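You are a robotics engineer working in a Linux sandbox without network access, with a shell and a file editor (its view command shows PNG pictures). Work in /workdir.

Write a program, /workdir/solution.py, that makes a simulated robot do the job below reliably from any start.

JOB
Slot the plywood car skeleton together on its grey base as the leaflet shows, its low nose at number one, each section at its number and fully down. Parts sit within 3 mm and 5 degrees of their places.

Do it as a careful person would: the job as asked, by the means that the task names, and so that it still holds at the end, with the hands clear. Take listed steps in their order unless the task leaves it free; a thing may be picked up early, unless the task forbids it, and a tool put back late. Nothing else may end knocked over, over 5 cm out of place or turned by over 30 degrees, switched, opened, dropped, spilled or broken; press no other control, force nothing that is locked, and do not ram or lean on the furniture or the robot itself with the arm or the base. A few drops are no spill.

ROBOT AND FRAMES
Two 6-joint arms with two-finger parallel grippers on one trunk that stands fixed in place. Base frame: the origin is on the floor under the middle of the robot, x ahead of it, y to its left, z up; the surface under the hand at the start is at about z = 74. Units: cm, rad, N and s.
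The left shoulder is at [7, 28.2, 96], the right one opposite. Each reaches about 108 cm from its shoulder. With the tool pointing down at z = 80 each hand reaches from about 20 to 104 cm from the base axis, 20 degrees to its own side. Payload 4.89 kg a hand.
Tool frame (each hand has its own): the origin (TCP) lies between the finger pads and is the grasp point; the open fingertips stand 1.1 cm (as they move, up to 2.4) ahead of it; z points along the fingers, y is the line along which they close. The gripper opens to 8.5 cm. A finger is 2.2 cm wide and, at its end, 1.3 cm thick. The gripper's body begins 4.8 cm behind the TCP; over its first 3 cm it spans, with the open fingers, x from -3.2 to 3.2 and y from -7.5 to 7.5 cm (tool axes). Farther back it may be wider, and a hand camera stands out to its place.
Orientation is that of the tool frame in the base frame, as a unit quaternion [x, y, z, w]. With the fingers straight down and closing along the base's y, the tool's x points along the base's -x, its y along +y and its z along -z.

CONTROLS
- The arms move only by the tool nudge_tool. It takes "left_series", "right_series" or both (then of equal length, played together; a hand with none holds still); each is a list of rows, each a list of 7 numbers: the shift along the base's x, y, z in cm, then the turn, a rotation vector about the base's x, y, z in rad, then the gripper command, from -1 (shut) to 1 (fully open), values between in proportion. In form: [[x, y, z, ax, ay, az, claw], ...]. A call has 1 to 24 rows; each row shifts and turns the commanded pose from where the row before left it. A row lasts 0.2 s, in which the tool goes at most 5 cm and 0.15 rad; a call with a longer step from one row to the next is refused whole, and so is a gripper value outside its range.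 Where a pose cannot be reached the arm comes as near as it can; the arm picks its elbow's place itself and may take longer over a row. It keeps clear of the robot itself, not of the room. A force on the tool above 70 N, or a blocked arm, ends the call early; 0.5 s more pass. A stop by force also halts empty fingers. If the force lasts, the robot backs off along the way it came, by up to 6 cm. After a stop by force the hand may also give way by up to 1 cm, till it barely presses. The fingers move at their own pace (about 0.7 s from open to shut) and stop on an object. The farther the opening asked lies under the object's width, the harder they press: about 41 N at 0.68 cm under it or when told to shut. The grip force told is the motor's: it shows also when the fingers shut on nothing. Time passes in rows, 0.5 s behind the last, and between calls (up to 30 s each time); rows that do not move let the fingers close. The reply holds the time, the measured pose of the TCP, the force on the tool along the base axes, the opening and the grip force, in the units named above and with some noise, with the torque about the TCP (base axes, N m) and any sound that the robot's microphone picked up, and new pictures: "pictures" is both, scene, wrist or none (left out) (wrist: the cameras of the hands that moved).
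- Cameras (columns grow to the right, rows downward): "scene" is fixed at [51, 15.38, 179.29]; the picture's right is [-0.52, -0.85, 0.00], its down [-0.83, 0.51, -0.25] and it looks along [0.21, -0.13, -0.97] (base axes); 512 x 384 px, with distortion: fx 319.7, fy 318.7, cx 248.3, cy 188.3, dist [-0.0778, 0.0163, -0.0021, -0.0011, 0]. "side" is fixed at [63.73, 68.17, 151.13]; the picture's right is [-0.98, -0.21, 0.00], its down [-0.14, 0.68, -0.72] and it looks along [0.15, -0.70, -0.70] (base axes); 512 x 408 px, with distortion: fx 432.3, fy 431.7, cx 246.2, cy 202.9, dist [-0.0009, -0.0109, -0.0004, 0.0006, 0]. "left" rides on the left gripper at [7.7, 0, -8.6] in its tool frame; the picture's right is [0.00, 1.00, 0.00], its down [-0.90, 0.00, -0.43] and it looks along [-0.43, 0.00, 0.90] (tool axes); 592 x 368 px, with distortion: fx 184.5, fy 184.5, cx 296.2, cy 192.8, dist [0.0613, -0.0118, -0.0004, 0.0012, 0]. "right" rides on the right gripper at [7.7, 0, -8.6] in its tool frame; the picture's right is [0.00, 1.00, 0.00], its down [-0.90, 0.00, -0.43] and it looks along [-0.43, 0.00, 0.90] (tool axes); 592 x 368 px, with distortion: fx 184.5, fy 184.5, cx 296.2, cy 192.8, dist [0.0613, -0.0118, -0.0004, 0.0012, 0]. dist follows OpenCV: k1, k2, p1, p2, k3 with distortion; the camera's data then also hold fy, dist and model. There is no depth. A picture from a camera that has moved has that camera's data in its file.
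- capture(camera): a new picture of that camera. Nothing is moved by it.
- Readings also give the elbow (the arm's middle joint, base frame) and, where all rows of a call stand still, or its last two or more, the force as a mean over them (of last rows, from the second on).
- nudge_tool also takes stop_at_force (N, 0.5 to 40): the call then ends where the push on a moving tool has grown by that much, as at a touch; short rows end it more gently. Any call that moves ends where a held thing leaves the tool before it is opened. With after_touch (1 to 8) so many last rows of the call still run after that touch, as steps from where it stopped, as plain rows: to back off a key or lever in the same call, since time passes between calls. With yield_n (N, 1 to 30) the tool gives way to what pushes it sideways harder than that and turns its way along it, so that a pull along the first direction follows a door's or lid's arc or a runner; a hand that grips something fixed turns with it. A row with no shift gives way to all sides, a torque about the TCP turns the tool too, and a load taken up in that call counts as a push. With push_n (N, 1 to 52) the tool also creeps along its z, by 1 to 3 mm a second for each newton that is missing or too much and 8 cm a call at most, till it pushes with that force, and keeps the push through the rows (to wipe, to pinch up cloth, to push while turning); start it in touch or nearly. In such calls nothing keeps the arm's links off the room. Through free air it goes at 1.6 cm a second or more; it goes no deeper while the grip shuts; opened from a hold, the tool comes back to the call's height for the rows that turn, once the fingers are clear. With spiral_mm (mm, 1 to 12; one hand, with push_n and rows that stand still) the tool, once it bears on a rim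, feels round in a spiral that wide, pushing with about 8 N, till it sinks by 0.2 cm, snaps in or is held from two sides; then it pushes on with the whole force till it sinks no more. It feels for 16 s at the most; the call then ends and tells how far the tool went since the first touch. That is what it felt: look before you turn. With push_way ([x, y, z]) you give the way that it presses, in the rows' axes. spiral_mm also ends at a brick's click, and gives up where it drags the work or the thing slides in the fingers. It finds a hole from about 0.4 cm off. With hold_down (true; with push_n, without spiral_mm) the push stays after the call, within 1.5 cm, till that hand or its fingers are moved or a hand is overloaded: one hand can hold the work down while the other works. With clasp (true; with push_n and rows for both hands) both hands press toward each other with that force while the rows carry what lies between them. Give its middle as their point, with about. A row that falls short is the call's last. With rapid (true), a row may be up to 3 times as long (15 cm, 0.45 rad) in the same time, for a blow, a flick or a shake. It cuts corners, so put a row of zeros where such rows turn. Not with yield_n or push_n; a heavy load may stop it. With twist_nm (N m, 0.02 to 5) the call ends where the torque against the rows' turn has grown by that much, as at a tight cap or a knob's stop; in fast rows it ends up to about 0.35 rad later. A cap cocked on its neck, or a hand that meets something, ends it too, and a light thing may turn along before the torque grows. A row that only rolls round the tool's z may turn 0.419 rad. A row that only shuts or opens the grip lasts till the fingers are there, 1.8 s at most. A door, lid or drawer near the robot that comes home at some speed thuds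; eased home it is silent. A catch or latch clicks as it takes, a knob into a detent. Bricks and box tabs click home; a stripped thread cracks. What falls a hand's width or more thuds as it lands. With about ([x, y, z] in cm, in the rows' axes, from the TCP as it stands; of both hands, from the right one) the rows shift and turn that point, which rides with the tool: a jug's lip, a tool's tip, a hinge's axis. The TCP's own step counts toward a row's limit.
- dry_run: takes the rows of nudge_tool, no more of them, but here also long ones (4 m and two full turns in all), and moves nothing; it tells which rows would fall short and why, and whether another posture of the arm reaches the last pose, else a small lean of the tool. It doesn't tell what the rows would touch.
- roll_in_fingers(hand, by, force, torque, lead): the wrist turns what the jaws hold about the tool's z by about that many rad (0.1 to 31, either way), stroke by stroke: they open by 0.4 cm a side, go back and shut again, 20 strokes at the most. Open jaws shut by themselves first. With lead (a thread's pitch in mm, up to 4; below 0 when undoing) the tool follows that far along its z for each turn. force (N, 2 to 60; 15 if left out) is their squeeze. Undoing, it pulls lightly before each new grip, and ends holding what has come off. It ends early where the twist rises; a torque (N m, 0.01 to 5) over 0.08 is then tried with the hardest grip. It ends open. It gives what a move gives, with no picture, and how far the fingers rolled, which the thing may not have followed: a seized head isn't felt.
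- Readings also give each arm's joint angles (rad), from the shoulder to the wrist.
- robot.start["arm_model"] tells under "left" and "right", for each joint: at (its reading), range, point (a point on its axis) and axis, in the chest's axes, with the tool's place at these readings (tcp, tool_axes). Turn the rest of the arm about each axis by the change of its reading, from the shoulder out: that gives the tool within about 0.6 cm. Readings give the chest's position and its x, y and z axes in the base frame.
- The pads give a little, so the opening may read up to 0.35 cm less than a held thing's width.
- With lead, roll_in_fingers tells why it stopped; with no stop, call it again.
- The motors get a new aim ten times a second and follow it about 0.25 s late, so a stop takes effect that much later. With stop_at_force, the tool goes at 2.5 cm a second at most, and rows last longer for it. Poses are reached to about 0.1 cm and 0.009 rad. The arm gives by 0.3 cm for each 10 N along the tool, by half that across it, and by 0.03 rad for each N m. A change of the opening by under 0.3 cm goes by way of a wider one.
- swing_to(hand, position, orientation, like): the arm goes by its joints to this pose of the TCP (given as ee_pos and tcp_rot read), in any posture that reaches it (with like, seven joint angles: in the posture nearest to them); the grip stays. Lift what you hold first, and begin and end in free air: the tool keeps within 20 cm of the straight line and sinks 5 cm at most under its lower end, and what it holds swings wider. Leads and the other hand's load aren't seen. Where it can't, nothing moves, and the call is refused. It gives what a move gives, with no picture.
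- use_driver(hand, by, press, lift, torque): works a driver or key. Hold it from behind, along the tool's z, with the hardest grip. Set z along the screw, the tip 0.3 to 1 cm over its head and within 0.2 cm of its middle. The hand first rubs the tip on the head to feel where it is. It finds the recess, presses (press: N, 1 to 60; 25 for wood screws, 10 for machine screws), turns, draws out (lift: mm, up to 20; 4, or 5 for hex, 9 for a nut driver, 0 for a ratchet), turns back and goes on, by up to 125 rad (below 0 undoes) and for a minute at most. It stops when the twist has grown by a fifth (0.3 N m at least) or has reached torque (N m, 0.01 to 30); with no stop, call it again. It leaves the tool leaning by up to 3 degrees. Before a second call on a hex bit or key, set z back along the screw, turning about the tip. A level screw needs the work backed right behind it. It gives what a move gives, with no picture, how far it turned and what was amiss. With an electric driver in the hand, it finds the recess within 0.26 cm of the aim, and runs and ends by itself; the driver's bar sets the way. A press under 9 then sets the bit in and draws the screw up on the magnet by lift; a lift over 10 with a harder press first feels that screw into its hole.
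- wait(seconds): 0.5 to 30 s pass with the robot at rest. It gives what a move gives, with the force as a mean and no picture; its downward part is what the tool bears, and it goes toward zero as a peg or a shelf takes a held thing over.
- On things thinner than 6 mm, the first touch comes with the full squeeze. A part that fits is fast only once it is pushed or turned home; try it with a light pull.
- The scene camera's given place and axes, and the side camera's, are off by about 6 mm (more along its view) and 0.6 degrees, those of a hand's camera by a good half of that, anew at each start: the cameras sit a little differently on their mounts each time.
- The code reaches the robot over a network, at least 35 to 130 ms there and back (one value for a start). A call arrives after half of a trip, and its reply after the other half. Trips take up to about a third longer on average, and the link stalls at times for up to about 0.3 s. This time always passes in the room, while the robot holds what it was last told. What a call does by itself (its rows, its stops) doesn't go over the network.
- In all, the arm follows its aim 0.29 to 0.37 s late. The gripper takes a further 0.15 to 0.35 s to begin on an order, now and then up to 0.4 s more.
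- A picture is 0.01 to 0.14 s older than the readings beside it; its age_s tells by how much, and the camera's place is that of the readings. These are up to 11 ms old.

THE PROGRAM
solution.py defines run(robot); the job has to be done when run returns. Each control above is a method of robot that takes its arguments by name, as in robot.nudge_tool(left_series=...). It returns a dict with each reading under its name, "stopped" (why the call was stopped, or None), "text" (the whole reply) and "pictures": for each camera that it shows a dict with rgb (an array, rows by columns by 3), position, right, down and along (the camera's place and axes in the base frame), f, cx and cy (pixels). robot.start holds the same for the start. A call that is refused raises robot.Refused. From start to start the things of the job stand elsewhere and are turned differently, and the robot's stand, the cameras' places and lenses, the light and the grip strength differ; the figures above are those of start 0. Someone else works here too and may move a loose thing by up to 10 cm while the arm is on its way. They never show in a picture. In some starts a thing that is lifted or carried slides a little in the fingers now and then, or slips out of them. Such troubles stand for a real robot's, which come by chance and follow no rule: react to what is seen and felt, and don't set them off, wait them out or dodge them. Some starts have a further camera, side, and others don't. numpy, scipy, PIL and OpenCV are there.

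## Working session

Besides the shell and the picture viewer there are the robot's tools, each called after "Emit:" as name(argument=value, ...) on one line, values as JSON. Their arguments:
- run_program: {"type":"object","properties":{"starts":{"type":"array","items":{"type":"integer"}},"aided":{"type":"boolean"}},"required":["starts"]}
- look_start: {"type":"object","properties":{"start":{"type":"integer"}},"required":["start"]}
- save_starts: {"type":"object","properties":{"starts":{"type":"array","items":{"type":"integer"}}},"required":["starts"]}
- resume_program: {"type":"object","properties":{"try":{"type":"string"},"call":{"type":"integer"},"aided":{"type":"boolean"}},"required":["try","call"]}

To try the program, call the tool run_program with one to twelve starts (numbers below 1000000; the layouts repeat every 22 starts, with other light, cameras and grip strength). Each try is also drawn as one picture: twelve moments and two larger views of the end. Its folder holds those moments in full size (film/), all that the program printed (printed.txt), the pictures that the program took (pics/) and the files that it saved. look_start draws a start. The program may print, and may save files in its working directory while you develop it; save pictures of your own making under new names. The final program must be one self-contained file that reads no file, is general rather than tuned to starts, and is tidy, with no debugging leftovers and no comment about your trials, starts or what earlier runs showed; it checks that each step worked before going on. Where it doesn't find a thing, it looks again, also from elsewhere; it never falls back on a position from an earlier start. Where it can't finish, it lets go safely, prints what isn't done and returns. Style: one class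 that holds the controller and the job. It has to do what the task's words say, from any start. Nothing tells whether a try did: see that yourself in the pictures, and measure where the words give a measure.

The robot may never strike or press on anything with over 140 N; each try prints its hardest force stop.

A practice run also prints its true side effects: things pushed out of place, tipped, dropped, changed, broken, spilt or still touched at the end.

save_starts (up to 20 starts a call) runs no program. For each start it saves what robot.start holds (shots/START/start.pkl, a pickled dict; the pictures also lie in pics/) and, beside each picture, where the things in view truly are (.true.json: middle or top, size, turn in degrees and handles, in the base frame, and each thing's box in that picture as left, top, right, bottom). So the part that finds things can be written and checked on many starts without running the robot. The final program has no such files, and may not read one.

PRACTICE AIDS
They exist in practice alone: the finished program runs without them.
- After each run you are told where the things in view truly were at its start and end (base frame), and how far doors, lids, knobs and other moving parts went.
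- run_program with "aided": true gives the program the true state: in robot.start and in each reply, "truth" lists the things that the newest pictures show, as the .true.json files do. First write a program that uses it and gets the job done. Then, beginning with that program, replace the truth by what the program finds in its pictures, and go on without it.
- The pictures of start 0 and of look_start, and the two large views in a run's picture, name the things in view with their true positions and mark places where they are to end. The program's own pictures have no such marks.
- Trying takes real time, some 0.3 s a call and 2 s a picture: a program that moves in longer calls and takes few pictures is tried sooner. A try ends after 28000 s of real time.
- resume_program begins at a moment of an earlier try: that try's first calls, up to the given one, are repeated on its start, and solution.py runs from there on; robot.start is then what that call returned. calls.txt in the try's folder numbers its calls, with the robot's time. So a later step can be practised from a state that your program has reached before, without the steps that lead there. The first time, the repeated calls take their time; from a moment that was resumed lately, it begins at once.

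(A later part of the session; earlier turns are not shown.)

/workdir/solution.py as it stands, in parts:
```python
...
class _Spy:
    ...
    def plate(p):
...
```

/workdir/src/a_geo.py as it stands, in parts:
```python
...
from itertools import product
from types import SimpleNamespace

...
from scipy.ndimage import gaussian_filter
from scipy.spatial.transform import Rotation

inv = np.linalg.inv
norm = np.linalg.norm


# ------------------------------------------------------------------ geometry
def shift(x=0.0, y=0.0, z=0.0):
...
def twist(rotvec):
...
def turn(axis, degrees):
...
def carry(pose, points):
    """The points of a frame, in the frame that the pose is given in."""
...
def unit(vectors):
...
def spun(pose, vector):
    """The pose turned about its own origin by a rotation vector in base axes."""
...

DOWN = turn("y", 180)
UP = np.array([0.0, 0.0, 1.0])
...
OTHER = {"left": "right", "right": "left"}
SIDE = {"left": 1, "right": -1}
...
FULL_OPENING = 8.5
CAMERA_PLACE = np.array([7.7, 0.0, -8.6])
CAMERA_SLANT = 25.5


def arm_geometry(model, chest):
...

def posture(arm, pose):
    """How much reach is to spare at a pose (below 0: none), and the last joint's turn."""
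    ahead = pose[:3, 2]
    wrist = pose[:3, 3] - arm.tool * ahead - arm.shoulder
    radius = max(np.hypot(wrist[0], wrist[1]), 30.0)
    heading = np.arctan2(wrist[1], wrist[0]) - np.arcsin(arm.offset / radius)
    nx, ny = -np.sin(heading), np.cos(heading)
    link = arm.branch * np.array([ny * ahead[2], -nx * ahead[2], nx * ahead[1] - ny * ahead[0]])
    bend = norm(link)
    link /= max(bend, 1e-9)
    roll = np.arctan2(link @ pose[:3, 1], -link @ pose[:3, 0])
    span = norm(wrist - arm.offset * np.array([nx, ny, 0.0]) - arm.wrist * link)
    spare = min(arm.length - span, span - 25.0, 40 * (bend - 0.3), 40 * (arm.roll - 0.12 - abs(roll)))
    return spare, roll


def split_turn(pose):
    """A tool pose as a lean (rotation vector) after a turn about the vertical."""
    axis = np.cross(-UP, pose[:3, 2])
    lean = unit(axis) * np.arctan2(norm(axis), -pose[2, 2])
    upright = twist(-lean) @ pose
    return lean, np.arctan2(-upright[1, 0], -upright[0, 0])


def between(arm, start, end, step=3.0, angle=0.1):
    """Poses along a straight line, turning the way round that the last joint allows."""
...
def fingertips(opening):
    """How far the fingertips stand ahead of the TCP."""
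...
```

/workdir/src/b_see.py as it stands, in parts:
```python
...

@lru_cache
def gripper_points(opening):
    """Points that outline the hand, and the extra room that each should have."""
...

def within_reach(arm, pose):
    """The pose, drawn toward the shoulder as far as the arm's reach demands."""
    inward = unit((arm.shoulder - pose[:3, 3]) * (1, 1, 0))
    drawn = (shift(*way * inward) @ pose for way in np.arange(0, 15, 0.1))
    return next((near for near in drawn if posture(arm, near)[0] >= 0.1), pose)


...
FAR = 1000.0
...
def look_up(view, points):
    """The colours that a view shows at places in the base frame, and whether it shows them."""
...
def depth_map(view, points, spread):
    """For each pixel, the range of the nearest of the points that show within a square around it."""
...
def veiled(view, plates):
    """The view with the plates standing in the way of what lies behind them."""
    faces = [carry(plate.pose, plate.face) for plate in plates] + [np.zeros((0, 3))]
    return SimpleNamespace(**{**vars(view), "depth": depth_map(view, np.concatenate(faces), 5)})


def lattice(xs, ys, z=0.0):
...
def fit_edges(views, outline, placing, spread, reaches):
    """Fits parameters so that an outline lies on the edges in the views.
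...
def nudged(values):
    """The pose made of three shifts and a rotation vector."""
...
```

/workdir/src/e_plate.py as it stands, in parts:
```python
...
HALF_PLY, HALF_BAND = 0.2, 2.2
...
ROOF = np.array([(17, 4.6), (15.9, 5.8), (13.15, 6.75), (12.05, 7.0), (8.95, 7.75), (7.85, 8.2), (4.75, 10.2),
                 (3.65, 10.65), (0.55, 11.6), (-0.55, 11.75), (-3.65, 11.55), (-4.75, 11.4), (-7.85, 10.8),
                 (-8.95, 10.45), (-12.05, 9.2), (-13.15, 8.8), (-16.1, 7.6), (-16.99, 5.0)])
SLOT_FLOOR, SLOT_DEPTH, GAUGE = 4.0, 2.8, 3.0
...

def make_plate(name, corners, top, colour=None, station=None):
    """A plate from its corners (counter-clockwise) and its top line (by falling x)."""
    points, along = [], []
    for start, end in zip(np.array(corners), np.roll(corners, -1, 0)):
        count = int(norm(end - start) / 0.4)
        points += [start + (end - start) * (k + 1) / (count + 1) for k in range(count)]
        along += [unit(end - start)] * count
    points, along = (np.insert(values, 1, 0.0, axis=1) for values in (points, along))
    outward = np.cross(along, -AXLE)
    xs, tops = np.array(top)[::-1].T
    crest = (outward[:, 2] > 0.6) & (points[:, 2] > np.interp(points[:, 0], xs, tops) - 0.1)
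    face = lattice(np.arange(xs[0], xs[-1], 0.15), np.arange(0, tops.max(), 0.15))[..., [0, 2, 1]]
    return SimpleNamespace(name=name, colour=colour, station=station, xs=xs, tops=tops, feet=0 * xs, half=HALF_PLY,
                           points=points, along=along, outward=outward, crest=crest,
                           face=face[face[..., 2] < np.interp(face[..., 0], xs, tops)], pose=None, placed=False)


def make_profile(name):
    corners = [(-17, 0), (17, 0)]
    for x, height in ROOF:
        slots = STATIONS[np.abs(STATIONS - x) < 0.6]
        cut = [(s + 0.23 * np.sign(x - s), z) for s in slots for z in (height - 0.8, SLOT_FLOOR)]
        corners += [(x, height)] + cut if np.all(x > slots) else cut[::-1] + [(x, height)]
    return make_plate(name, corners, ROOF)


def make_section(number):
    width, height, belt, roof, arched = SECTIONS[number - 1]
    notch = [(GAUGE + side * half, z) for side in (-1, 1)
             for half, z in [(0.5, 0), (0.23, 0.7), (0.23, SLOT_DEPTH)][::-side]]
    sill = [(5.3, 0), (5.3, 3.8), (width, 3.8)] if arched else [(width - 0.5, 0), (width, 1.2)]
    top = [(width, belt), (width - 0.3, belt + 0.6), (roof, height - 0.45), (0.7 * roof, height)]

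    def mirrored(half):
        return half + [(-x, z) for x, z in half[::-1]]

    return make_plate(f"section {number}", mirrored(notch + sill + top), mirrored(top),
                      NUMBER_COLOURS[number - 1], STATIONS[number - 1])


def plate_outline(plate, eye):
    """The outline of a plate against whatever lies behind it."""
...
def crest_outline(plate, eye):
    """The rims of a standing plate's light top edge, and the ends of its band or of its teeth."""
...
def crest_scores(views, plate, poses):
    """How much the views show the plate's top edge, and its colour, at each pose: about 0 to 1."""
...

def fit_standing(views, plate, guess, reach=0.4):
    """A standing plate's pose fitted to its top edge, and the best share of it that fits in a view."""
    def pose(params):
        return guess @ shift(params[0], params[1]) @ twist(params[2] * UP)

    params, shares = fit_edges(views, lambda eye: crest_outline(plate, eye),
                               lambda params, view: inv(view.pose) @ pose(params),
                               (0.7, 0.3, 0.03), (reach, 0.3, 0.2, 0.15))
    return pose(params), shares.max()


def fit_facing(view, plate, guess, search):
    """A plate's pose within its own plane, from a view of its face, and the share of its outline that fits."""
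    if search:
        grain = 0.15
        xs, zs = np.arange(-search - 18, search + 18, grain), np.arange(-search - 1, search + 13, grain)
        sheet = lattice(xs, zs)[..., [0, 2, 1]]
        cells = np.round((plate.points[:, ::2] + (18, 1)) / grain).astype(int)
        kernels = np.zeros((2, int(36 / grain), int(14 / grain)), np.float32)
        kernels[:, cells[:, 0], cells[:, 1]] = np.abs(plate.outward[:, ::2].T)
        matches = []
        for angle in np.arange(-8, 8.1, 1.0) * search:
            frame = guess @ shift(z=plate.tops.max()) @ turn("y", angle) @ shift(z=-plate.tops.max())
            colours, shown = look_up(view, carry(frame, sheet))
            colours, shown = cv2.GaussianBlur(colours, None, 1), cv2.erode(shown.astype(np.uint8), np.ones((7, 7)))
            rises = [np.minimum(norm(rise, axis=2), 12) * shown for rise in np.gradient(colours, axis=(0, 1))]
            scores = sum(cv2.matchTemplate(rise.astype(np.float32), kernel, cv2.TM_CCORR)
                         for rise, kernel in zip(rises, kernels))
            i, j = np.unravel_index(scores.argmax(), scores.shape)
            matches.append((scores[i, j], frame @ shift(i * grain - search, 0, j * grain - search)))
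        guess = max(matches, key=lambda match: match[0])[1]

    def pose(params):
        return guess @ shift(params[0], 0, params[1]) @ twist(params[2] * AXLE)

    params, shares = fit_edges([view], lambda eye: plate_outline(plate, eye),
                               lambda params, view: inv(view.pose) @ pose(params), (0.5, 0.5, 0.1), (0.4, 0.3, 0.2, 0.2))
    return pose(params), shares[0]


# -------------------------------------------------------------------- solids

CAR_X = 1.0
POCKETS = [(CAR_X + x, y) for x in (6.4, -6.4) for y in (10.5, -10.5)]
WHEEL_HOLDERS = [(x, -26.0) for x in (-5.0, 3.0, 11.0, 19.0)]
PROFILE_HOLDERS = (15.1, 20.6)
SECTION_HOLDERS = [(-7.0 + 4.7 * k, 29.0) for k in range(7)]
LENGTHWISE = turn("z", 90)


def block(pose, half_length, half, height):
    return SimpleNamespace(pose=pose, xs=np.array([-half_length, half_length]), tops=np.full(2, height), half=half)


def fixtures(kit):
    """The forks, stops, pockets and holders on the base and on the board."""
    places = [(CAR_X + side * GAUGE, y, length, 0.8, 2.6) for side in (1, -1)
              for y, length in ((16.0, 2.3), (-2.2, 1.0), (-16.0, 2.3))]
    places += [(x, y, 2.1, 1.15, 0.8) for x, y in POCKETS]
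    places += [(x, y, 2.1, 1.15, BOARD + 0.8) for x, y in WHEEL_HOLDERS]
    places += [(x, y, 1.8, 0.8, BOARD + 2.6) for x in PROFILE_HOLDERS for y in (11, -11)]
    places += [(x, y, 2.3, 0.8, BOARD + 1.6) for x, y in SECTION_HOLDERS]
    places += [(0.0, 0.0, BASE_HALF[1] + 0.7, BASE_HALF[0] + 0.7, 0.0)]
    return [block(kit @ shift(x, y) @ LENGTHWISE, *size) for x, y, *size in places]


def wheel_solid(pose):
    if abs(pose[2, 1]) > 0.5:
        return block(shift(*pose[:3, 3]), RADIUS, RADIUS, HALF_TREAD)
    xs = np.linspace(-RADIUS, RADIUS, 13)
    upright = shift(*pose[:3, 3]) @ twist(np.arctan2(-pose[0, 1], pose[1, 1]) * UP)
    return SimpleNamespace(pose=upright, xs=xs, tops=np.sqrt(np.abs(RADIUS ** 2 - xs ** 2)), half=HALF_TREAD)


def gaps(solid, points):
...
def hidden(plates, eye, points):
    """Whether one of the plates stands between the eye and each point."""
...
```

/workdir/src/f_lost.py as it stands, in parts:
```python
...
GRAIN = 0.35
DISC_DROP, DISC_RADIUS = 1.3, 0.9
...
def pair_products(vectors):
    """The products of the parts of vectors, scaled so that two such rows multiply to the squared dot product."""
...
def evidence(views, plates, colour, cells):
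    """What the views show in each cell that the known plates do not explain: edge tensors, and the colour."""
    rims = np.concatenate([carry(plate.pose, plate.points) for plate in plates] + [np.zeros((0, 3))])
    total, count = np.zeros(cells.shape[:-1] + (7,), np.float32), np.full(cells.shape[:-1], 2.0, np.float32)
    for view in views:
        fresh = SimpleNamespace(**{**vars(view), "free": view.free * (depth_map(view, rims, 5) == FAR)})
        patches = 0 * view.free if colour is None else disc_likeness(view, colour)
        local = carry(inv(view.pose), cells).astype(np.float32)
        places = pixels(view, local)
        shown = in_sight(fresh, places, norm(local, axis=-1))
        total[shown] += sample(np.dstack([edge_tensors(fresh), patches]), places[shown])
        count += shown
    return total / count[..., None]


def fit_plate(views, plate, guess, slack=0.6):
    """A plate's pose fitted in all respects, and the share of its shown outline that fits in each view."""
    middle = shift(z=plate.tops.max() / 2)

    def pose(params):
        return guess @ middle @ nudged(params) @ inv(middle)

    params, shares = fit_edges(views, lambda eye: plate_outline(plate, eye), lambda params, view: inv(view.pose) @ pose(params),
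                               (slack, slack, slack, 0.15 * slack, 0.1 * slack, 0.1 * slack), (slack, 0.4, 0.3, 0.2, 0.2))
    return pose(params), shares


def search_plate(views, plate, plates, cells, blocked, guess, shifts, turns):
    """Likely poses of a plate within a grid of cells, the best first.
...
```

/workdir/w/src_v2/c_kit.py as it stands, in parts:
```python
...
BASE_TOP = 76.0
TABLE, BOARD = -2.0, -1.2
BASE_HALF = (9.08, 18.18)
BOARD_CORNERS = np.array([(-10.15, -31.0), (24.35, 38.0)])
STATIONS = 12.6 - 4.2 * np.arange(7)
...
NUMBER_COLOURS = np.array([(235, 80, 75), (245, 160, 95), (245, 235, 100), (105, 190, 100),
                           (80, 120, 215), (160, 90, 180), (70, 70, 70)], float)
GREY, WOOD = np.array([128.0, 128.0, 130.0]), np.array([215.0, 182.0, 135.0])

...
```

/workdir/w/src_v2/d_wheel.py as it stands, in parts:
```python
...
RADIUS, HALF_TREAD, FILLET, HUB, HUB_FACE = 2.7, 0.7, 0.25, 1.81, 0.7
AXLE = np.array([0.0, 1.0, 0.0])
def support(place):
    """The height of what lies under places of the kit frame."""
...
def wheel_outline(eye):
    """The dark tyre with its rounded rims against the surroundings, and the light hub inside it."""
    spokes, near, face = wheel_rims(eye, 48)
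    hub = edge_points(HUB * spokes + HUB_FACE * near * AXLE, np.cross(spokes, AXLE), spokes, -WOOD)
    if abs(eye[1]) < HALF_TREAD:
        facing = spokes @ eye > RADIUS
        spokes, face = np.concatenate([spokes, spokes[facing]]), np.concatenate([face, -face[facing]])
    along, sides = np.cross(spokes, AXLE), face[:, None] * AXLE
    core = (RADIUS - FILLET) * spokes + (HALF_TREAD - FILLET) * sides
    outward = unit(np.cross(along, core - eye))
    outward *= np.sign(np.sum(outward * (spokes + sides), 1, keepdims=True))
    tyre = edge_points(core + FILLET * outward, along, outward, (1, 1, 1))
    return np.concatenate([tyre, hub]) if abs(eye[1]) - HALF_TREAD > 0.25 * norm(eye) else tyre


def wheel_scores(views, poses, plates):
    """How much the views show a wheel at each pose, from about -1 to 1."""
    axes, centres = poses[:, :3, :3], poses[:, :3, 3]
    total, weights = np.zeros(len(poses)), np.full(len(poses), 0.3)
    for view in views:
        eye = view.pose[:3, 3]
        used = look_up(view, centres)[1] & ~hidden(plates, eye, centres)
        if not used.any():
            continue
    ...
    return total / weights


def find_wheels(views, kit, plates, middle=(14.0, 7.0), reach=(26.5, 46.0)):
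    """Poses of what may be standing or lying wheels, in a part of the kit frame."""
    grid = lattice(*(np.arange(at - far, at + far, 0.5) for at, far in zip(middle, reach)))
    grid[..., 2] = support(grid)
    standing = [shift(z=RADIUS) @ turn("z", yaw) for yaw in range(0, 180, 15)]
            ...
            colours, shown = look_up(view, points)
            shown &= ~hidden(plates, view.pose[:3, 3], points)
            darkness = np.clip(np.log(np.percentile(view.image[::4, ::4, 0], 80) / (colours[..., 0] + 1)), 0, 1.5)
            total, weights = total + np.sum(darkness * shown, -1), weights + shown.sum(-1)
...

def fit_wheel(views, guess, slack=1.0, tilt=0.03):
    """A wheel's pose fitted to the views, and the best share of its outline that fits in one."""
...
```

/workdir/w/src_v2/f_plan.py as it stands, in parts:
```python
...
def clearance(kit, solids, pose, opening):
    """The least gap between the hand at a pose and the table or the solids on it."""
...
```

```bash
cd /workdir
python3 - <<'EOF'
import re
def sub(path, old, new, count=1):
    s=open(path).read(); assert old in s, (path, old[:60]); open(path,'w').write(s.replace(old,new,count))
A='/workdir/src/a_geo.py'
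sub(A,"from scipy.spatial.transform import Rotation","from scipy.spatial.distance import cdist\nfrom scipy.spatial.transform import Rotation")
sub(A,"CAMERA_SLANT = 25.5\n","CAMERA_SLANT = 25.5\nARM_RADIUS = 6.0\n")
s=open(A).read()
a=s.index("def posture("); b=s.index("def split_turn")
s=s[:a]+'''def posture(arm, pose):
    """How much reach is to spare at a pose (below 0: none), the last joint's turn, and the wrist's three joints."""
    ahead = pose[:3, 2]
    wrist = pose[:3, 3] - arm.tool * ahead - arm.shoulder
    radius = max(np.hypot(wrist[0], wrist[1]), 30.0)
    heading = np.arctan2(wrist[1], wrist[0]) - np.arcsin(arm.offset / radius)
    nx, ny = -np.sin(heading), np.cos(heading)
    link = arm.branch * np.array([ny * ahead[2], -nx * ahead[2], nx * ahead[1] - ny * ahead[0]])
    bend = norm(link)
    link /= max(bend, 1e-9)
    roll = np.arctan2(link @ pose[:3, 1], -link @ pose[:3, 0])
    joints = wrist, wrist - arm.wrist * link, wrist - arm.wrist * link - arm.offset * np.array([nx, ny, 0.0])
    span = norm(joints[2])
    spare = min(arm.length - span, span - 25.0, 40 * (bend - 0.3), 40 * (arm.roll - 0.12 - abs(roll)))
    return spare, roll, joints


'''+s[b:]
s=s.replace('''def within_reach(''','''def hand_cloud(pose, opening):
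    """The hand at a pose as rows of a point and the room that it needs."""
    points, room = gripper_points(round(opening, 1))
    return np.c_[carry(pose, points), room]


def arm_cloud(arm, pose, opening):
    """The hand with its wrist and half of its forearm, as rows of a point and the room that it needs."""
    outer, middle, inner = posture(arm, pose)[2]
    bulge = np.sqrt(max(arm.length ** 2 - inner @ inner, 0.0)) * unit(np.cross(np.cross(inner, UP), inner))
    links = np.linspace([outer, middle, inner], [middle, inner, (3 * inner + bulge) / 4], 5).reshape(-1, 3)
    return np.r_[hand_cloud(pose, opening), np.c_[arm.shoulder + links, np.full(len(links), ARM_RADIUS)]]


def within_reach(''')
s=s.replace("@lru_cache\n","@lru_cache(maxsize=None)\n")
open(A,'w').write(s)

B='/workdir/src/b_see.py'
s=open(B).read()
s+='''

def fit_pose(views, outline, guess, spread, reaches, height=0.0):
    """The pose near a guess that fits an outline to the views, and the share of it that fits in each.

    spread is how far the guess may be off along and about its own axes, taken at a height over its origin.
    """
    free = np.eye(6)[np.flatnonzero(spread)]

    def pose(params):
        return guess @ shift(z=height) @ nudged(params @ free) @ shift(z=-height)

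    params, shares = fit_edges(views, outline, lambda params, view: inv(view.pose) @ pose(params), free @ spread, reaches)
    return pose(params), shares
'''
open(B,'w').write(s)

D='/workdir/src/d_wheel.py'
sub(D,"> 0.25 * norm(eye) else tyre","> 0.12 * norm(eye) else tyre")
sub(D,"def wheel_scores(views, poses, plates):","def wheel_scores(views, poses):")
sub(D," & ~hidden(plates, eye, centres)","")
sub(D,'''def find_wheels(views, kit, plates, middle=(14.0, 7.0), reach=(26.5, 46.0)):
    """Poses of what may be standing or lying wheels, in a part of the kit frame."""
    grid = lattice(*(np.arange(at - far, at + far, 0.5) for at, far in zip(middle, reach)))
''','''def spot_wheels(views, kit):
    """Poses of what may be standing or lying wheels on the table."""
    grid = lattice(np.arange(-12.5, 40.5, 0.5), np.arange(-39.0, 53.0, 0.5))
''')
sub(D,"            shown &= ~hidden(plates, view.pose[:3, 3], points)\n","")
sub(D,"wheel_scores(views, poses, plates)\n","wheel_scores(views, poses)\n")
s=open(D).read()
s=s[:s.index("def fit_wheel(")]+'''def fit_wheel(views, guess, slack, rise, tilt):
    """A wheel's pose fitted to the views, and the best share of its outline that fits in one.

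    slack, rise and tilt are how far the guess may be off on the level, in height and in slope.
    """
    def pose(params):
        return shift(*params[:3]) @ spun(guess, params[3:] - (params[3:] @ guess[:3, 1]) * guess[:3, 1])

    params, shares = fit_edges(views, wheel_outline, lambda params, view: inv(view.pose) @ pose(params),
                               (slack, slack, rise, tilt, tilt, 0.3), (slack, 0.6, 0.4, 0.3, 0.2))
    return pose(params), shares.max()
'''
open(D,'w').write(s)

E='/workdir/src/e_plate.py'
s=open(E).read()
s=s.replace('''    return SimpleNamespace(name=name, colour=colour, station=station, xs=xs, tops=tops, feet=0 * xs, half=HALF_PLY,
                           points=points, along=along, outward=outward, crest=crest,
                           face=face[face[..., 2] < np.interp(face[..., 0], xs, tops)], pose=None, placed=False)
''','''    return SimpleNamespace(name=name, colour=colour, seats=seats, xs=xs, tops=tops, feet=0 * xs, half=HALF_PLY,
                           points=points, along=along, outward=outward, crest=crest,
                           face=face[face[..., 2] < np.interp(face[..., 0], xs, tops)],
                           pose=None, home=None, held=None, resting=False, placed=False)
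''')
s=s.replace('''def make_plate(name, corners, top, colour=None, station=None):
    """A plate from its corners (counter-clockwise) and its top line (by falling x)."""
''','''def make_plate(name, corners, top, seats, colour=None):
    """A plate from its corners (counter-clockwise), its top line (by falling x) and its poses in the car.

    pose is where it was last known to be, resting whether it is taken to be there now,
    home is where it was first found, and held is its pose in the tool frame of a hand.
    """
''')
s=s.replace("def make_profile(name):","def make_profile(name, side):")
s=s.replace("return make_plate(name, corners, ROOF)","return make_plate(name, corners, ROOF, [shift(CAR_X + side * GAUGE) @ LENGTHWISE])")
s=s.replace('''    return make_plate(f"section {number}", mirrored(notch + sill + top), mirrored(top),
                      NUMBER_COLOURS[number - 1], STATIONS[number - 1])
''','''    seats = [shift(CAR_X, STATIONS[number - 1], SLOT_FLOOR - SLOT_DEPTH) @ turn("z", yaw) for yaw in (0, 180)]
    return make_plate(f"section {number}", mirrored(notch + sill + top), mirrored(top), seats, NUMBER_COLOURS[number - 1])
''')
a=s.index("def fit_standing("); b=s.index("# -------------------------------------------------------------------- solids")
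s=s[:a]+'''def match_crest(views, plate, holders):
    """The pose in one of the holders at which the views best show a plate's top edge, and its score."""
    poses = np.array([holder @ shift(along, across) for holder in holders
                      for along in np.arange(-4, 4.1, 0.5) for across in (-0.2, 0, 0.2)])
    scores = crest_scores(views, plate, poses)
    return fit_standing(views, plate, poses[scores.argmax()])[0], scores.max()


def fit_standing(views, plate, guess):
    """A standing plate's pose fitted to its top edge, and the share of that which fits in each view."""
    return fit_pose(views, lambda eye: crest_outline(plate, eye), guess, (0.7, 0.3, 0, 0, 0, 0.03), (0.4, 0.3, 0.2, 0.15))


def fit_plate(views, plate, guess, slack=0.6):
    """A plate's pose fitted in all respects, and the share of its edges that fits in each view."""
    return fit_pose(views, lambda eye: np.concatenate([plate_outline(plate, eye), crest_outline(plate, eye)]), guess,
                    slack * np.array([1, 1, 1, 0.15, 0.1, 0.1]), (slack, 0.6 * slack, 0.3, 0.2, 0.2), plate.tops.max() / 2)


def fit_facing(view, plate, guess, search):
    """A plate's pose within its own plane, searched for in a view of its face, and the share of its outline that fits."""
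    grain, top = 0.15, shift(z=plate.tops.max())
    sheet = lattice(np.arange(-search - 18, search + 18, grain), np.arange(-search - 1, search + 13, grain))[..., [0, 2, 1]]
    cells = np.round((plate.points[:, ::2] + (18, 1)) / grain).astype(int)
    kernels = np.zeros((2, int(36 / grain), int(14 / grain)), np.float32)
    kernels[:, cells[:, 0], cells[:, 1]] = np.abs(plate.outward[:, ::2].T)
    matches = []
    for angle in np.linspace(-8, 8, 17 if search <= 2 else 33) * search:
        frame = guess @ top @ turn("y", angle) @ inv(top)
        colours, shown = look_up(view, carry(frame, sheet))
        colours, shown = cv2.GaussianBlur(colours, None, 1), cv2.erode(shown.astype(np.uint8), np.ones((7, 7)))
        rises = [np.minimum(norm(rise, axis=2), 12) * shown for rise in np.gradient(colours, axis=(0, 1))]
        scores = sum(cv2.matchTemplate(rise.astype(np.float32), kernel, cv2.TM_CCORR) for rise, kernel in zip(rises, kernels))
        i, j = np.unravel_index(scores.argmax(), scores.shape)
        matches.append((scores[i, j], frame @ shift(i * grain - search, 0, j * grain - search)))
    return fit_pose([view], lambda eye: plate_outline(plate, eye), max(matches, key=first)[1],
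                    (0.5, 0, 0.5, 0, 0.1, 0), (0.4, 0.3, 0.2, 0.2))


def misfit(plate, pose, other):
    """How far apart a plate's outlines are at two poses, on average; a section may face either way."""
    return min(norm(carry(pose, plate.points) - carry(other @ turn("z", flip), plate.points), axis=1).mean()
               for flip in ((0,) if plate.colour is None else (0, 180)))


'''+'''# -------------------------------------------------------------------- solids

def block(pose, half_length, half, height):
    return SimpleNamespace(pose=pose, xs=np.array([-half_length, half_length]), tops=np.full(2, height),
                           feet=np.full(2, -FAR), half=half)


def fixtures(kit):
    """The leaflet, the table, the board and the base, with their forks, stops, pockets and holders."""
    leaflet = block(kit @ shift(51, 11, TABLE), 20, 27, (0.0, 40.0))
    (x, y), (width, length) = BOARD_CORNERS.mean(0), np.ptp(BOARD_CORNERS, axis=0) / 2
    places = [(0, 0, FAR, FAR, TABLE - 0.3), (x, y, length, width, BOARD - 0.3),
              (0, 0, BASE_HALF[1] + 0.7, BASE_HALF[0] + 0.7, -0.3)]
    places += [(CAR_X + side * GAUGE, y, length, 0.8, 2.6) for side in (1, -1)
               for y, length in ((16.0, 2.3), (-2.2, 1.0), (-16.0, 2.3))]
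    places += [(x, y, 2.1, 1.15, 0.8) for x, y in POCKETS]
    places += [(x, y, 2.1, 1.15, BOARD + 0.8) for x, y in WHEEL_HOLDERS]
    places += [(x, y, 1.8, 0.8, BOARD + 2.6) for x in PROFILE_HOLDERS for y in (11, -11)]
    places += [(x, y, 2.3, 0.8, BOARD + 1.6) for x, y in SECTION_HOLDERS]
    return [leaflet] + [block(kit @ shift(x, y) @ LENGTHWISE, *size) for x, y, *size in places]


def wheel_solid(pose):
    xs = RADIUS * np.sin(np.linspace(-np.pi / 2, np.pi / 2, 13))
    tops = np.sqrt(np.abs(RADIUS ** 2 - xs ** 2))
    return SimpleNamespace(pose=pose, xs=xs, tops=tops, feet=-tops, half=HALF_TREAD)


def gaps(solid, points):
    """About how far each point is from a solid: a slab with a top line and a foot line along its x."""
    x, y, z = carry(inv(solid.pose), points).T
    upright = np.maximum(z - np.interp(x, solid.xs, solid.tops), np.interp(x, solid.xs, solid.feet) - z)
    return np.maximum(np.maximum(np.abs(x) - solid.xs[-1], np.abs(y) - solid.half), 0.85 * upright)
'''
open(E,'w').write(s)

C='/workdir/src/c_kit.py'
sub(C,"GREY, WOOD =",'''CAR_X = 1.0
POCKETS = [(CAR_X + x, y) for x in (6.4, -6.4) for y in (10.5, -10.5)]
WHEEL_HOLDERS = [(x, -26.0) for x in (-5.0, 3.0, 11.0, 19.0)]
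PROFILE_HOLDERS = (15.1, 20.6)
SECTION_HOLDERS = [(-7.0 + 4.7 * k, 29.0) for k in range(7)]
LENGTHWISE = turn("z", 90)
GREY, WOOD =''')
sub(C,"max(matches, key=lambda match: match[0])","max(matches, key=first)")
sub(A,"norm = np.linalg.norm\n","norm = np.linalg.norm\nfirst = itemgetter(0)\n")
sub(A,"from types import","from operator import itemgetter\nfrom types import")
sub(B,'''    faces = [carry(plate.pose, plate.face) for plate in plates] + [np.zeros((0, 3))]
    return SimpleNamespace(**{**vars(view), "depth": depth_map(view, np.concatenate(faces), 5)})''','''    faces = [carry(plate.pose, plate.face) for plate in plates] + [np.zeros((0, 3))]
    return altered(view, depth=depth_map(view, np.concatenate(faces), 5))''')
sub(A,'''DOWN = turn("y", 180)''','''def altered(record, **changes):
    return SimpleNamespace(**{**vars(record), **changes})


DOWN = turn("y", 180)''')
s=open(C).read()
s+='''

def fit_base(views, guess):
    """The base's frame after it has slid a little, and whether at least two views bear that out."""
    kit, shares = fit_pose(views, base_outline, guess, (1.0, 1.0, 0, 0, 0, 0.03), (1.2, 0.8, 0.5, 0.3, 0.2, 0.2))
    return kit, np.sum(shares > 0.6) >= 2
'''
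open(C,'w').write(s)

F='/workdir/src/f_lost.py'
s=open(F).read()
s=s.replace('''SimpleNamespace(**{**vars(view), "free": view.free * (depth_map(view, rims, 5) == FAR)})''',"altered(view, free=view.free * (depth_map(view, rims, 5) == FAR))")
a=s.index("def fit_plate(")
s=s[:a]+'''def search_plate(views, kit, plate, others):
    """Likely poses of a plate that is somewhere on the table, the best first.

    Poses are drawn at random around its last known one, and then climb up the evidence.
    """
    random = np.random.default_rng(len(views))
    ranges = (np.arange(low, high, GRAIN) for low, high in carry(kit, [(-14, -28, -2.8), (34, 42, 17)]).T)
    cells = np.stack(np.meshgrid(*ranges, indexing="ij"), -1)
    local = carry(inv(kit), cells)
    buried = local[..., 2] < support(local) - 0.3
    field = evidence(views, others, plate.colour, cells)
    anchor = (plate.tops.max() / 2 if plate.colour is None else plate.tops.max() - DISC_DROP) * UP
    every = len(plate.points) // 70
    points, along = plate.points[::every] - anchor, plate.along[::every]

    def scores(table, axes, places):
        def at(spots):
            index = np.round((spots - cells[0, 0, 0]) / GRAIN).astype(np.int32)
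            return table[np.ravel_multi_index(np.moveaxis(index, -1, 0), buried.shape, mode="clip")]

        frames = axes.transpose(0, 2, 1)
        tensors = at(points @ frames + places[:, None])[..., :6]
        return np.einsum("nkc,nkc->n", tensors, pair_products(along @ frames)) / len(points) + 0.3 * at(places)[:, 6]

    shifts, turns = ((14, 2.5, 5), (1.5, 0.06, 0.12)) if plate.colour is None else ((18, 18, 8), (9, 9, 9))
    middle = (*carry(plate.pose, anchor)[:2], kit[2, 3] + 4)
    chance = np.exp(-0.5 * np.sum(((cells - middle) / shifts) ** 2, -1)) * ~buried
    chance = (chance * (1.0 if plate.colour is None else field[..., 6] ** 4 + 1e-12)).ravel()
    places = cells.reshape(-1, 3)[random.choice(len(chance), 60000, p=chance / chance.sum())]
    axes = plate.pose[:3, :3] @ Rotation.from_euler("xyz", random.normal(0, turns, (len(places), 3))).as_matrix()
    sway = 1.3 / np.array([plate.tops.max() / 2, plate.xs[-1], plate.xs[-1]])
    for blur, count, rounds in ((0.8, 2000, 40), (0.45, 500, 50), (0.2, 150, 60)):
        table = gaussian_filter(field, (blur / GRAIN,) * 3 + (0,)) * (1 + 3 * blur)
        table[buried, :3] = -0.5
        table = table.reshape(-1, 7)
        best = np.concatenate([scores(table, axes[k:k + 5000], places[k:k + 5000]) for k in range(0, len(axes), 5000)])
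        kept = np.argsort(-best)[:count]
        axes, places, best = axes[kept], places[kept], best[kept]
        for _ in range(rounds):
            steps = random.normal(0, blur, (count, 6)) * (random.random((count, 6)) < 0.5)
            tried = axes @ Rotation.from_rotvec(sway * steps[:, 3:]).as_matrix(), places + steps[:, :3]
            gains = scores(table, *tried)
            better = gains > best
            axes[better], places[better], best[better] = tried[0][better], tried[1][better], gains[better]
    poses = np.tile(np.eye(4), (count, 1, 1))
    poses[:, :3, :3], poses[:, :3, 3] = axes, places - axes @ anchor
    distinct = []
    for pose in poses[np.argsort(-best)]:
        if all(misfit(plate, pose, other) > 0.7 for other in distinct):
            distinct.append(pose)
    return distinct


def locate_plate(views, kit, plate, others):
    """Where the views show a plate, or None. Its last known pose, its home and its place are tried first."""
    def best_fit(guesses):
        fits = [fit_plate(views, plate, guess) for guess in guesses]
        return max([(np.sort(shares)[-4:].mean() * all(norm((pose - other.pose)[:3, 3]) > 0.35 for other in others), pose)
                    for pose, shares in fits], key=first)

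    fit = best_fit([plate.pose] + [match_crest(views, plate, [holder])[0] for holder in (plate.home, kit @ plate.seats[0])])
    if fit[0] < 0.75:
        fit = max(fit, best_fit(search_plate(views, kit, plate, others)[:8]), key=first)
    return fit[1] if fit[0] > 0.62 else None
'''
open(F,'w').write(s)
EOF
cat > src/g_plan.py <<'EOF'


# ------------------------------------------------------------ choosing grips

PLY_GAPE, PASSING_GAPE, WHEEL_GAPE, WHEEL_RELEASE = 1.1, 2.6, 7.2, 6.3
STANDOFF, PASSING_STANDOFF = 2.8, 9.0
HANDOVER_COST = 14.0
MEETING_PLACE = (62.0, 0.0, 110.0)


def parked(hand):
    return shift(52, 46 * SIDE[hand], 102) @ DOWN


def way_out(pose):
    """The steepest way up within the plane between the pads."""
    return unit(UP - pose[2, 1] * pose[:3, 1])


def cheapest(options, further_cost):
    """The least cost and its option among (cost, option) pairs, when a further cost is added to each."""
    best = np.inf, None
    for cost, option in sorted(options, key=first):
        if cost >= best[0]:
            break
        best = min(best, (cost + further_cost(option), option), key=first)
    return best


def reach_cost(arm, pose):
    spare = min(posture(arm, pose)[0], posture(arm, shift(z=2) @ pose)[0])
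    return np.inf if spare < 0.1 else 1.5 * max(0.0, 3.0 - spare)


def gap_cost(gap, wanted):
    return np.inf if gap < 0.08 else 6 * max(0.0, 1 - gap / wanted) ** 2


def room_cost(clouds, solids, wanted):
    """The cost of the least gap between the clouds and the solids, given the gap that is wanted."""
    cloud = np.concatenate(clouds)
    cloud, least = cloud[cloud[:, 2] - cloud[:, 3] < BASE_TOP + 16], wanted
    for solid in solids:
        if least > 0:
            least = np.min(gaps(solid, cloud[:, :3]) - cloud[:, 3], initial=least)
    return gap_cost(least, wanted)


def meeting_cost(cloud, other, wanted):
    """The cost of the least gap between two clouds, given the gap that is wanted."""
    return gap_cost(np.min(cdist(cloud[:, :3], other[:, :3]) - cloud[:, 3:] - other[:, 3]) - 0.4, wanted)


def repeat_cost(failures, pose):
    """The cost of trying a pose like one at which the fingers have failed."""
    return sum(4.0 for other in failures if norm((pose - other) * (4, 4, 4, 1)) < 2.5)


def pinches(plate, skews):
    """Ways to pinch a plate at its rim; skews are angles between it and the pads before they shut.

    pick is the tool's pose in the plate's frame before the pads shut, grip is the one after.
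    """
    places = np.arange(-14.7, 14.8, 4.2) if plate.colour is None else (0, -1.5, 1.5, -4.5, 4.5)
    rims = [shift(x, 0, np.interp(x, plate.xs, plate.tops)) for x in places] + [shift(x) @ DOWN for x in places]
    rims += [shift(side * plate.xs[-1], 0, 4.0) @ turn("y", 90 * side) for side in (1, -1)]
    for lean, flip, depth in product(range(-60, 61, 10), (0, 180), (2.2, 1.6, 1.0)):
        tool = shift(z=-depth / 2) @ turn("y", lean) @ turn("z", flip) @ DOWN @ shift(z=-fingertips(2 * HALF_PLY))
        for skew in skews:
            pick, grip = (shift(z=-depth / 2) @ turn("x", angle) @ tool for angle in (skew, 0))
            cost = abs(lean) / 25 + (2.2 - depth) ** 2 + 3 * min(abs(skew), 3) + abs(skew) / 8
            for rim in rims:
                yield SimpleNamespace(cost=cost + 0.25 * abs(rim[0, 3]), pick=rim @ pick, grip=rim @ grip,
                                      width=2 * HALF_PLY, gape=PLY_GAPE + round(abs(skew) / 20))


def spans(plate):
    """Ways to take a lying plate between its foot and its top edge, where it is narrow enough."""
    places = (14.7, 10.5) if plate.colour is None else (0,)
    for x, side, flip, depth in product(places, (90, -90), (0, 180), (0.0, 0.8)):
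        width = np.interp(x - 1.1, plate.xs, plate.tops)
        grip = (shift(x, 0, width / 2) @ turn("x", side) @ turn("z", flip) @ DOWN
                @ shift(z=HALF_PLY + depth - fingertips(width)))
        if width < FULL_OPENING - 0.6:
            yield SimpleNamespace(cost=1 - depth, pick=grip, grip=grip, width=width, gape=min(width + 1.4, FULL_OPENING))


def plan_insertion(arm, solids, plate, goals, grip):
    """The cost of the best of the goals for a plate that is held with a grip, and that goal."""
    def crowding(goal):
        return room_cost([arm_cloud(arm, goal @ grip, PLY_GAPE)], [altered(plate, pose=goal)] + solids, 0.35)

    return cheapest([(reach_cost(arm, goal @ grip), goal) for goal in goals], crowding)


def plan_plate(arms, solids, plate, goals, failures):
    """The best hand, hold and goal for a plate at rest, or None. With no goal it is to change hands first."""
    options = []
    for hold in [*pinches(plate, (0, 1.5, -1.5, 3, -3, 20, -20, 40, -40)), *spans(plate)]:
        pick = plate.pose @ hold.pick
        for hand in HANDS if pick[2, 2] < -0.4 else ():
            arm = arms[hand]
            cost = hold.cost + reach_cost(arm, pick) + repeat_cost(failures, pick)
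            if cost < np.inf:
                options.append((cost + HANDOVER_COST, altered(hold, hand=hand, goal=None)))
                options += [(cost + reach_cost(arm, goal @ hold.grip), altered(hold, hand=hand, goal=goal))
                            for goal in goals if hold.grip[2, 2] < -0.4]

    def crowding(plan):
        arm, pick = arms[plan.hand], plate.pose @ plan.pick
        above = shift(*STANDOFF * way_out(pick)) @ pick
        cost = room_cost([arm_cloud(arm, pick, plan.gape)], [plate] + solids, 0.35)
        if cost < np.inf:
            others = [hand_cloud(pick, plan.width)] + [hand_cloud(shift(z=z) @ above, plan.gape) for z in (0, 3)]
            cost = max(cost, room_cost(others, solids, 0.35))
        if cost < np.inf and plan.goal is not None:
            end = plan.goal @ plan.grip
            cost += room_cost([arm_cloud(arm, end, PLY_GAPE)], [altered(plate, pose=plan.goal)] + solids, 0.35)
            cost += 0.1 * abs(posture(arm, pick)[1] - posture(arm, end)[1])
        return cost

    return cheapest(options, crowding)[1]


def plan_handover(arms, solids, plate, goals, giver, opening):
    """The other hand's grip on a held plate, the plate's pose in the air for it, and its goal; or None."""
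    taker = OTHER[giver]
    holding, giving = hand_cloud(inv(plate.held), opening), inv(plate.held)

    def suitability(hold):
        cost, hold.goal = plan_insertion(arms[taker], solids, plate, goals, hold.grip)
        return cost + meeting_cost(holding, hand_cloud(hold.grip, PASSING_GAPE), 3.0) if cost < np.inf else cost

    plan = cheapest([(hold.cost + 6 * (hold.grip[:3, 2] @ giving[:3, 2]) ** 2, hold)
                     for hold in pinches(plate, (0,)) if hold.grip[2, 2] < -0.4], suitability)[1]
    if plan is None:
        return None
    grips, openings = {giver: giving, taker: plan.grip}, {giver: FULL_OPENING, taker: PASSING_GAPE}

    def crowding(pose):
        cost, sheet = 0.0, np.c_[carry(pose, plate.face[::40]), np.zeros(len(plate.face[::40]))]
        for hand, still in OTHER.items():
            obstacles = np.r_[arm_cloud(arms[still], pose @ grips[still], openings[still])[::-3], sheet]
            way = between(arms[hand], parked(hand), pose @ grips[hand] @ shift(z=-PASSING_STANDOFF), 8.0, 0.4)
            cost += max(meeting_cost(arm_cloud(arms[hand], step, openings[hand])[::-3], obstacles, 5.0)
                        + reach_cost(arms[hand], step) for step in way)
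        links = [arm_cloud(arms[hand], pose @ grips[hand], openings[hand]) for hand in HANDS]
        return cost + meeting_cost(*(cloud[cloud[:, 3] == ARM_RADIUS] for cloud in links), 10.0)

    middle = shift(*-(giving + plan.grip)[:3, 3] / 2)
    poses = [shift(*MEETING_PLACE) @ twist(vector) @ middle for vector in Rotation.random(3000, 0).as_rotvec()]
    plan.pose = cheapest([(sum(reach_cost(arms[hand], tool) + 4 * (1 + tool[2, 2]) ** 2 + 4 * SIDE[hand] * tool[1, 2] + 4
                               for hand in HANDS for tool in [pose @ grips[hand]]), pose)
                          for pose in poses if all((pose @ grip)[2, 2] < 0 for grip in grips.values())], crowding)[1]
    return None if plan.pose is None else plan


def wheel_grips(lying):
    """Ways to take a wheel across its tread: their costs and the tool's poses in its frame."""
    for flip in (90, -90):
        straight = turn("z", flip) @ DOWN
        if lying:
            for pitch, side in product((40, 50, 60, 70), (1, -1)):
                leaning = turn("x", side * pitch) @ straight
                corners = carry(leaning, [(x, 0, fingertips(2 * RADIUS)) for x in (1.1, -1.1)])
                lowest = corners[np.argmax(side * corners[:, 1])]
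                yield 1 + pitch / 40, shift(*(0.5 * side * AXLE - lowest)) @ leaning
        else:
            for pitch, back in product(range(-40, 41, 10), (0.4, 1.1)):
                yield abs(pitch) / 25 + back, turn("x", pitch) @ straight @ shift(z=-back)


def is_lying(wheel):
    return abs(wheel[2, 1]) > 0.7


def wheel_approach(arm, solids, wheel, grip, gape, failures=()):
    """The cost of the best way to bring a grip onto a wheel at rest, and the wheel's frame for it."""
    def crowding(frame):
        pose = frame @ grip
        cost = room_cost([arm_cloud(arm, pose, gape), hand_cloud(pose, 2 * RADIUS)], solids, 0.7)
        sight = np.linspace(carry(pose, CAMERA_PLACE) + 6 * UP, wheel[:3, 3] + UP, 60)
        return cost + any(gaps(solid, sight).min() < 0 for solid in solids) if cost < np.inf else cost

    rolls = [(0, roll) for roll in range(0, 360, 20)] if is_lying(wheel) else [(abs(r) / 12, r) for r in (0, -10, 10, -20, 20)]
    frames = [(cost, wheel @ turn("y", roll)) for cost, roll in rolls]
    return cheapest([(cost + reach_cost(arm, frame @ grip) + repeat_cost(failures, frame @ grip), frame)
                     for cost, frame in frames], crowding)


def plan_seating(arm, solids, seat, grip):
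    """The cost of the best way to seat a wheel that is held with a grip, and the wheel's frame for it."""
    return min((wheel_approach(arm, solids, seat @ turn("z", flip), grip, WHEEL_RELEASE) for flip in (0, 180)), key=first)


def plan_wheel(arms, solids, wheels, seat, failures):
    """The best wheel, hand and grip for filling a seat, or None. A wheel close to the seat goes first."""
    seatings = {}

    def complete(plan):
        if plan.kind not in seatings:
            seatings[plan.kind] = plan_seating(arms[plan.hand], solids, seat, plan.grip)[0]
        if seatings[plan.kind] == np.inf:
            return np.inf
        others = [wheel_solid(wheel) for wheel in wheels if wheel is not plan.wheel]
        picking, plan.frame = wheel_approach(arms[plan.hand], solids + others, plan.wheel, plan.grip, WHEEL_GAPE, failures)
        return picking + seatings[plan.kind]

    options = []
    for wheel, hand in product(wheels, HANDS):
        distance = norm(wheel[:2, 3] - seat[:2, 3])
        far = np.interp(distance, (0, 8, 16, 100), (0, 1, 8, 9)) + max(0.0, -SIDE[hand] * wheel[1, 3]) / 50
        options += [(cost + far, SimpleNamespace(wheel=wheel, hand=hand, grip=grip, kind=(hand, is_lying(wheel), index)))
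                    for index, (cost, grip) in enumerate(wheel_grips(is_lying(wheel)))]
    return cheapest(options, complete)[1]
EOF
```

```text
(no output)
```

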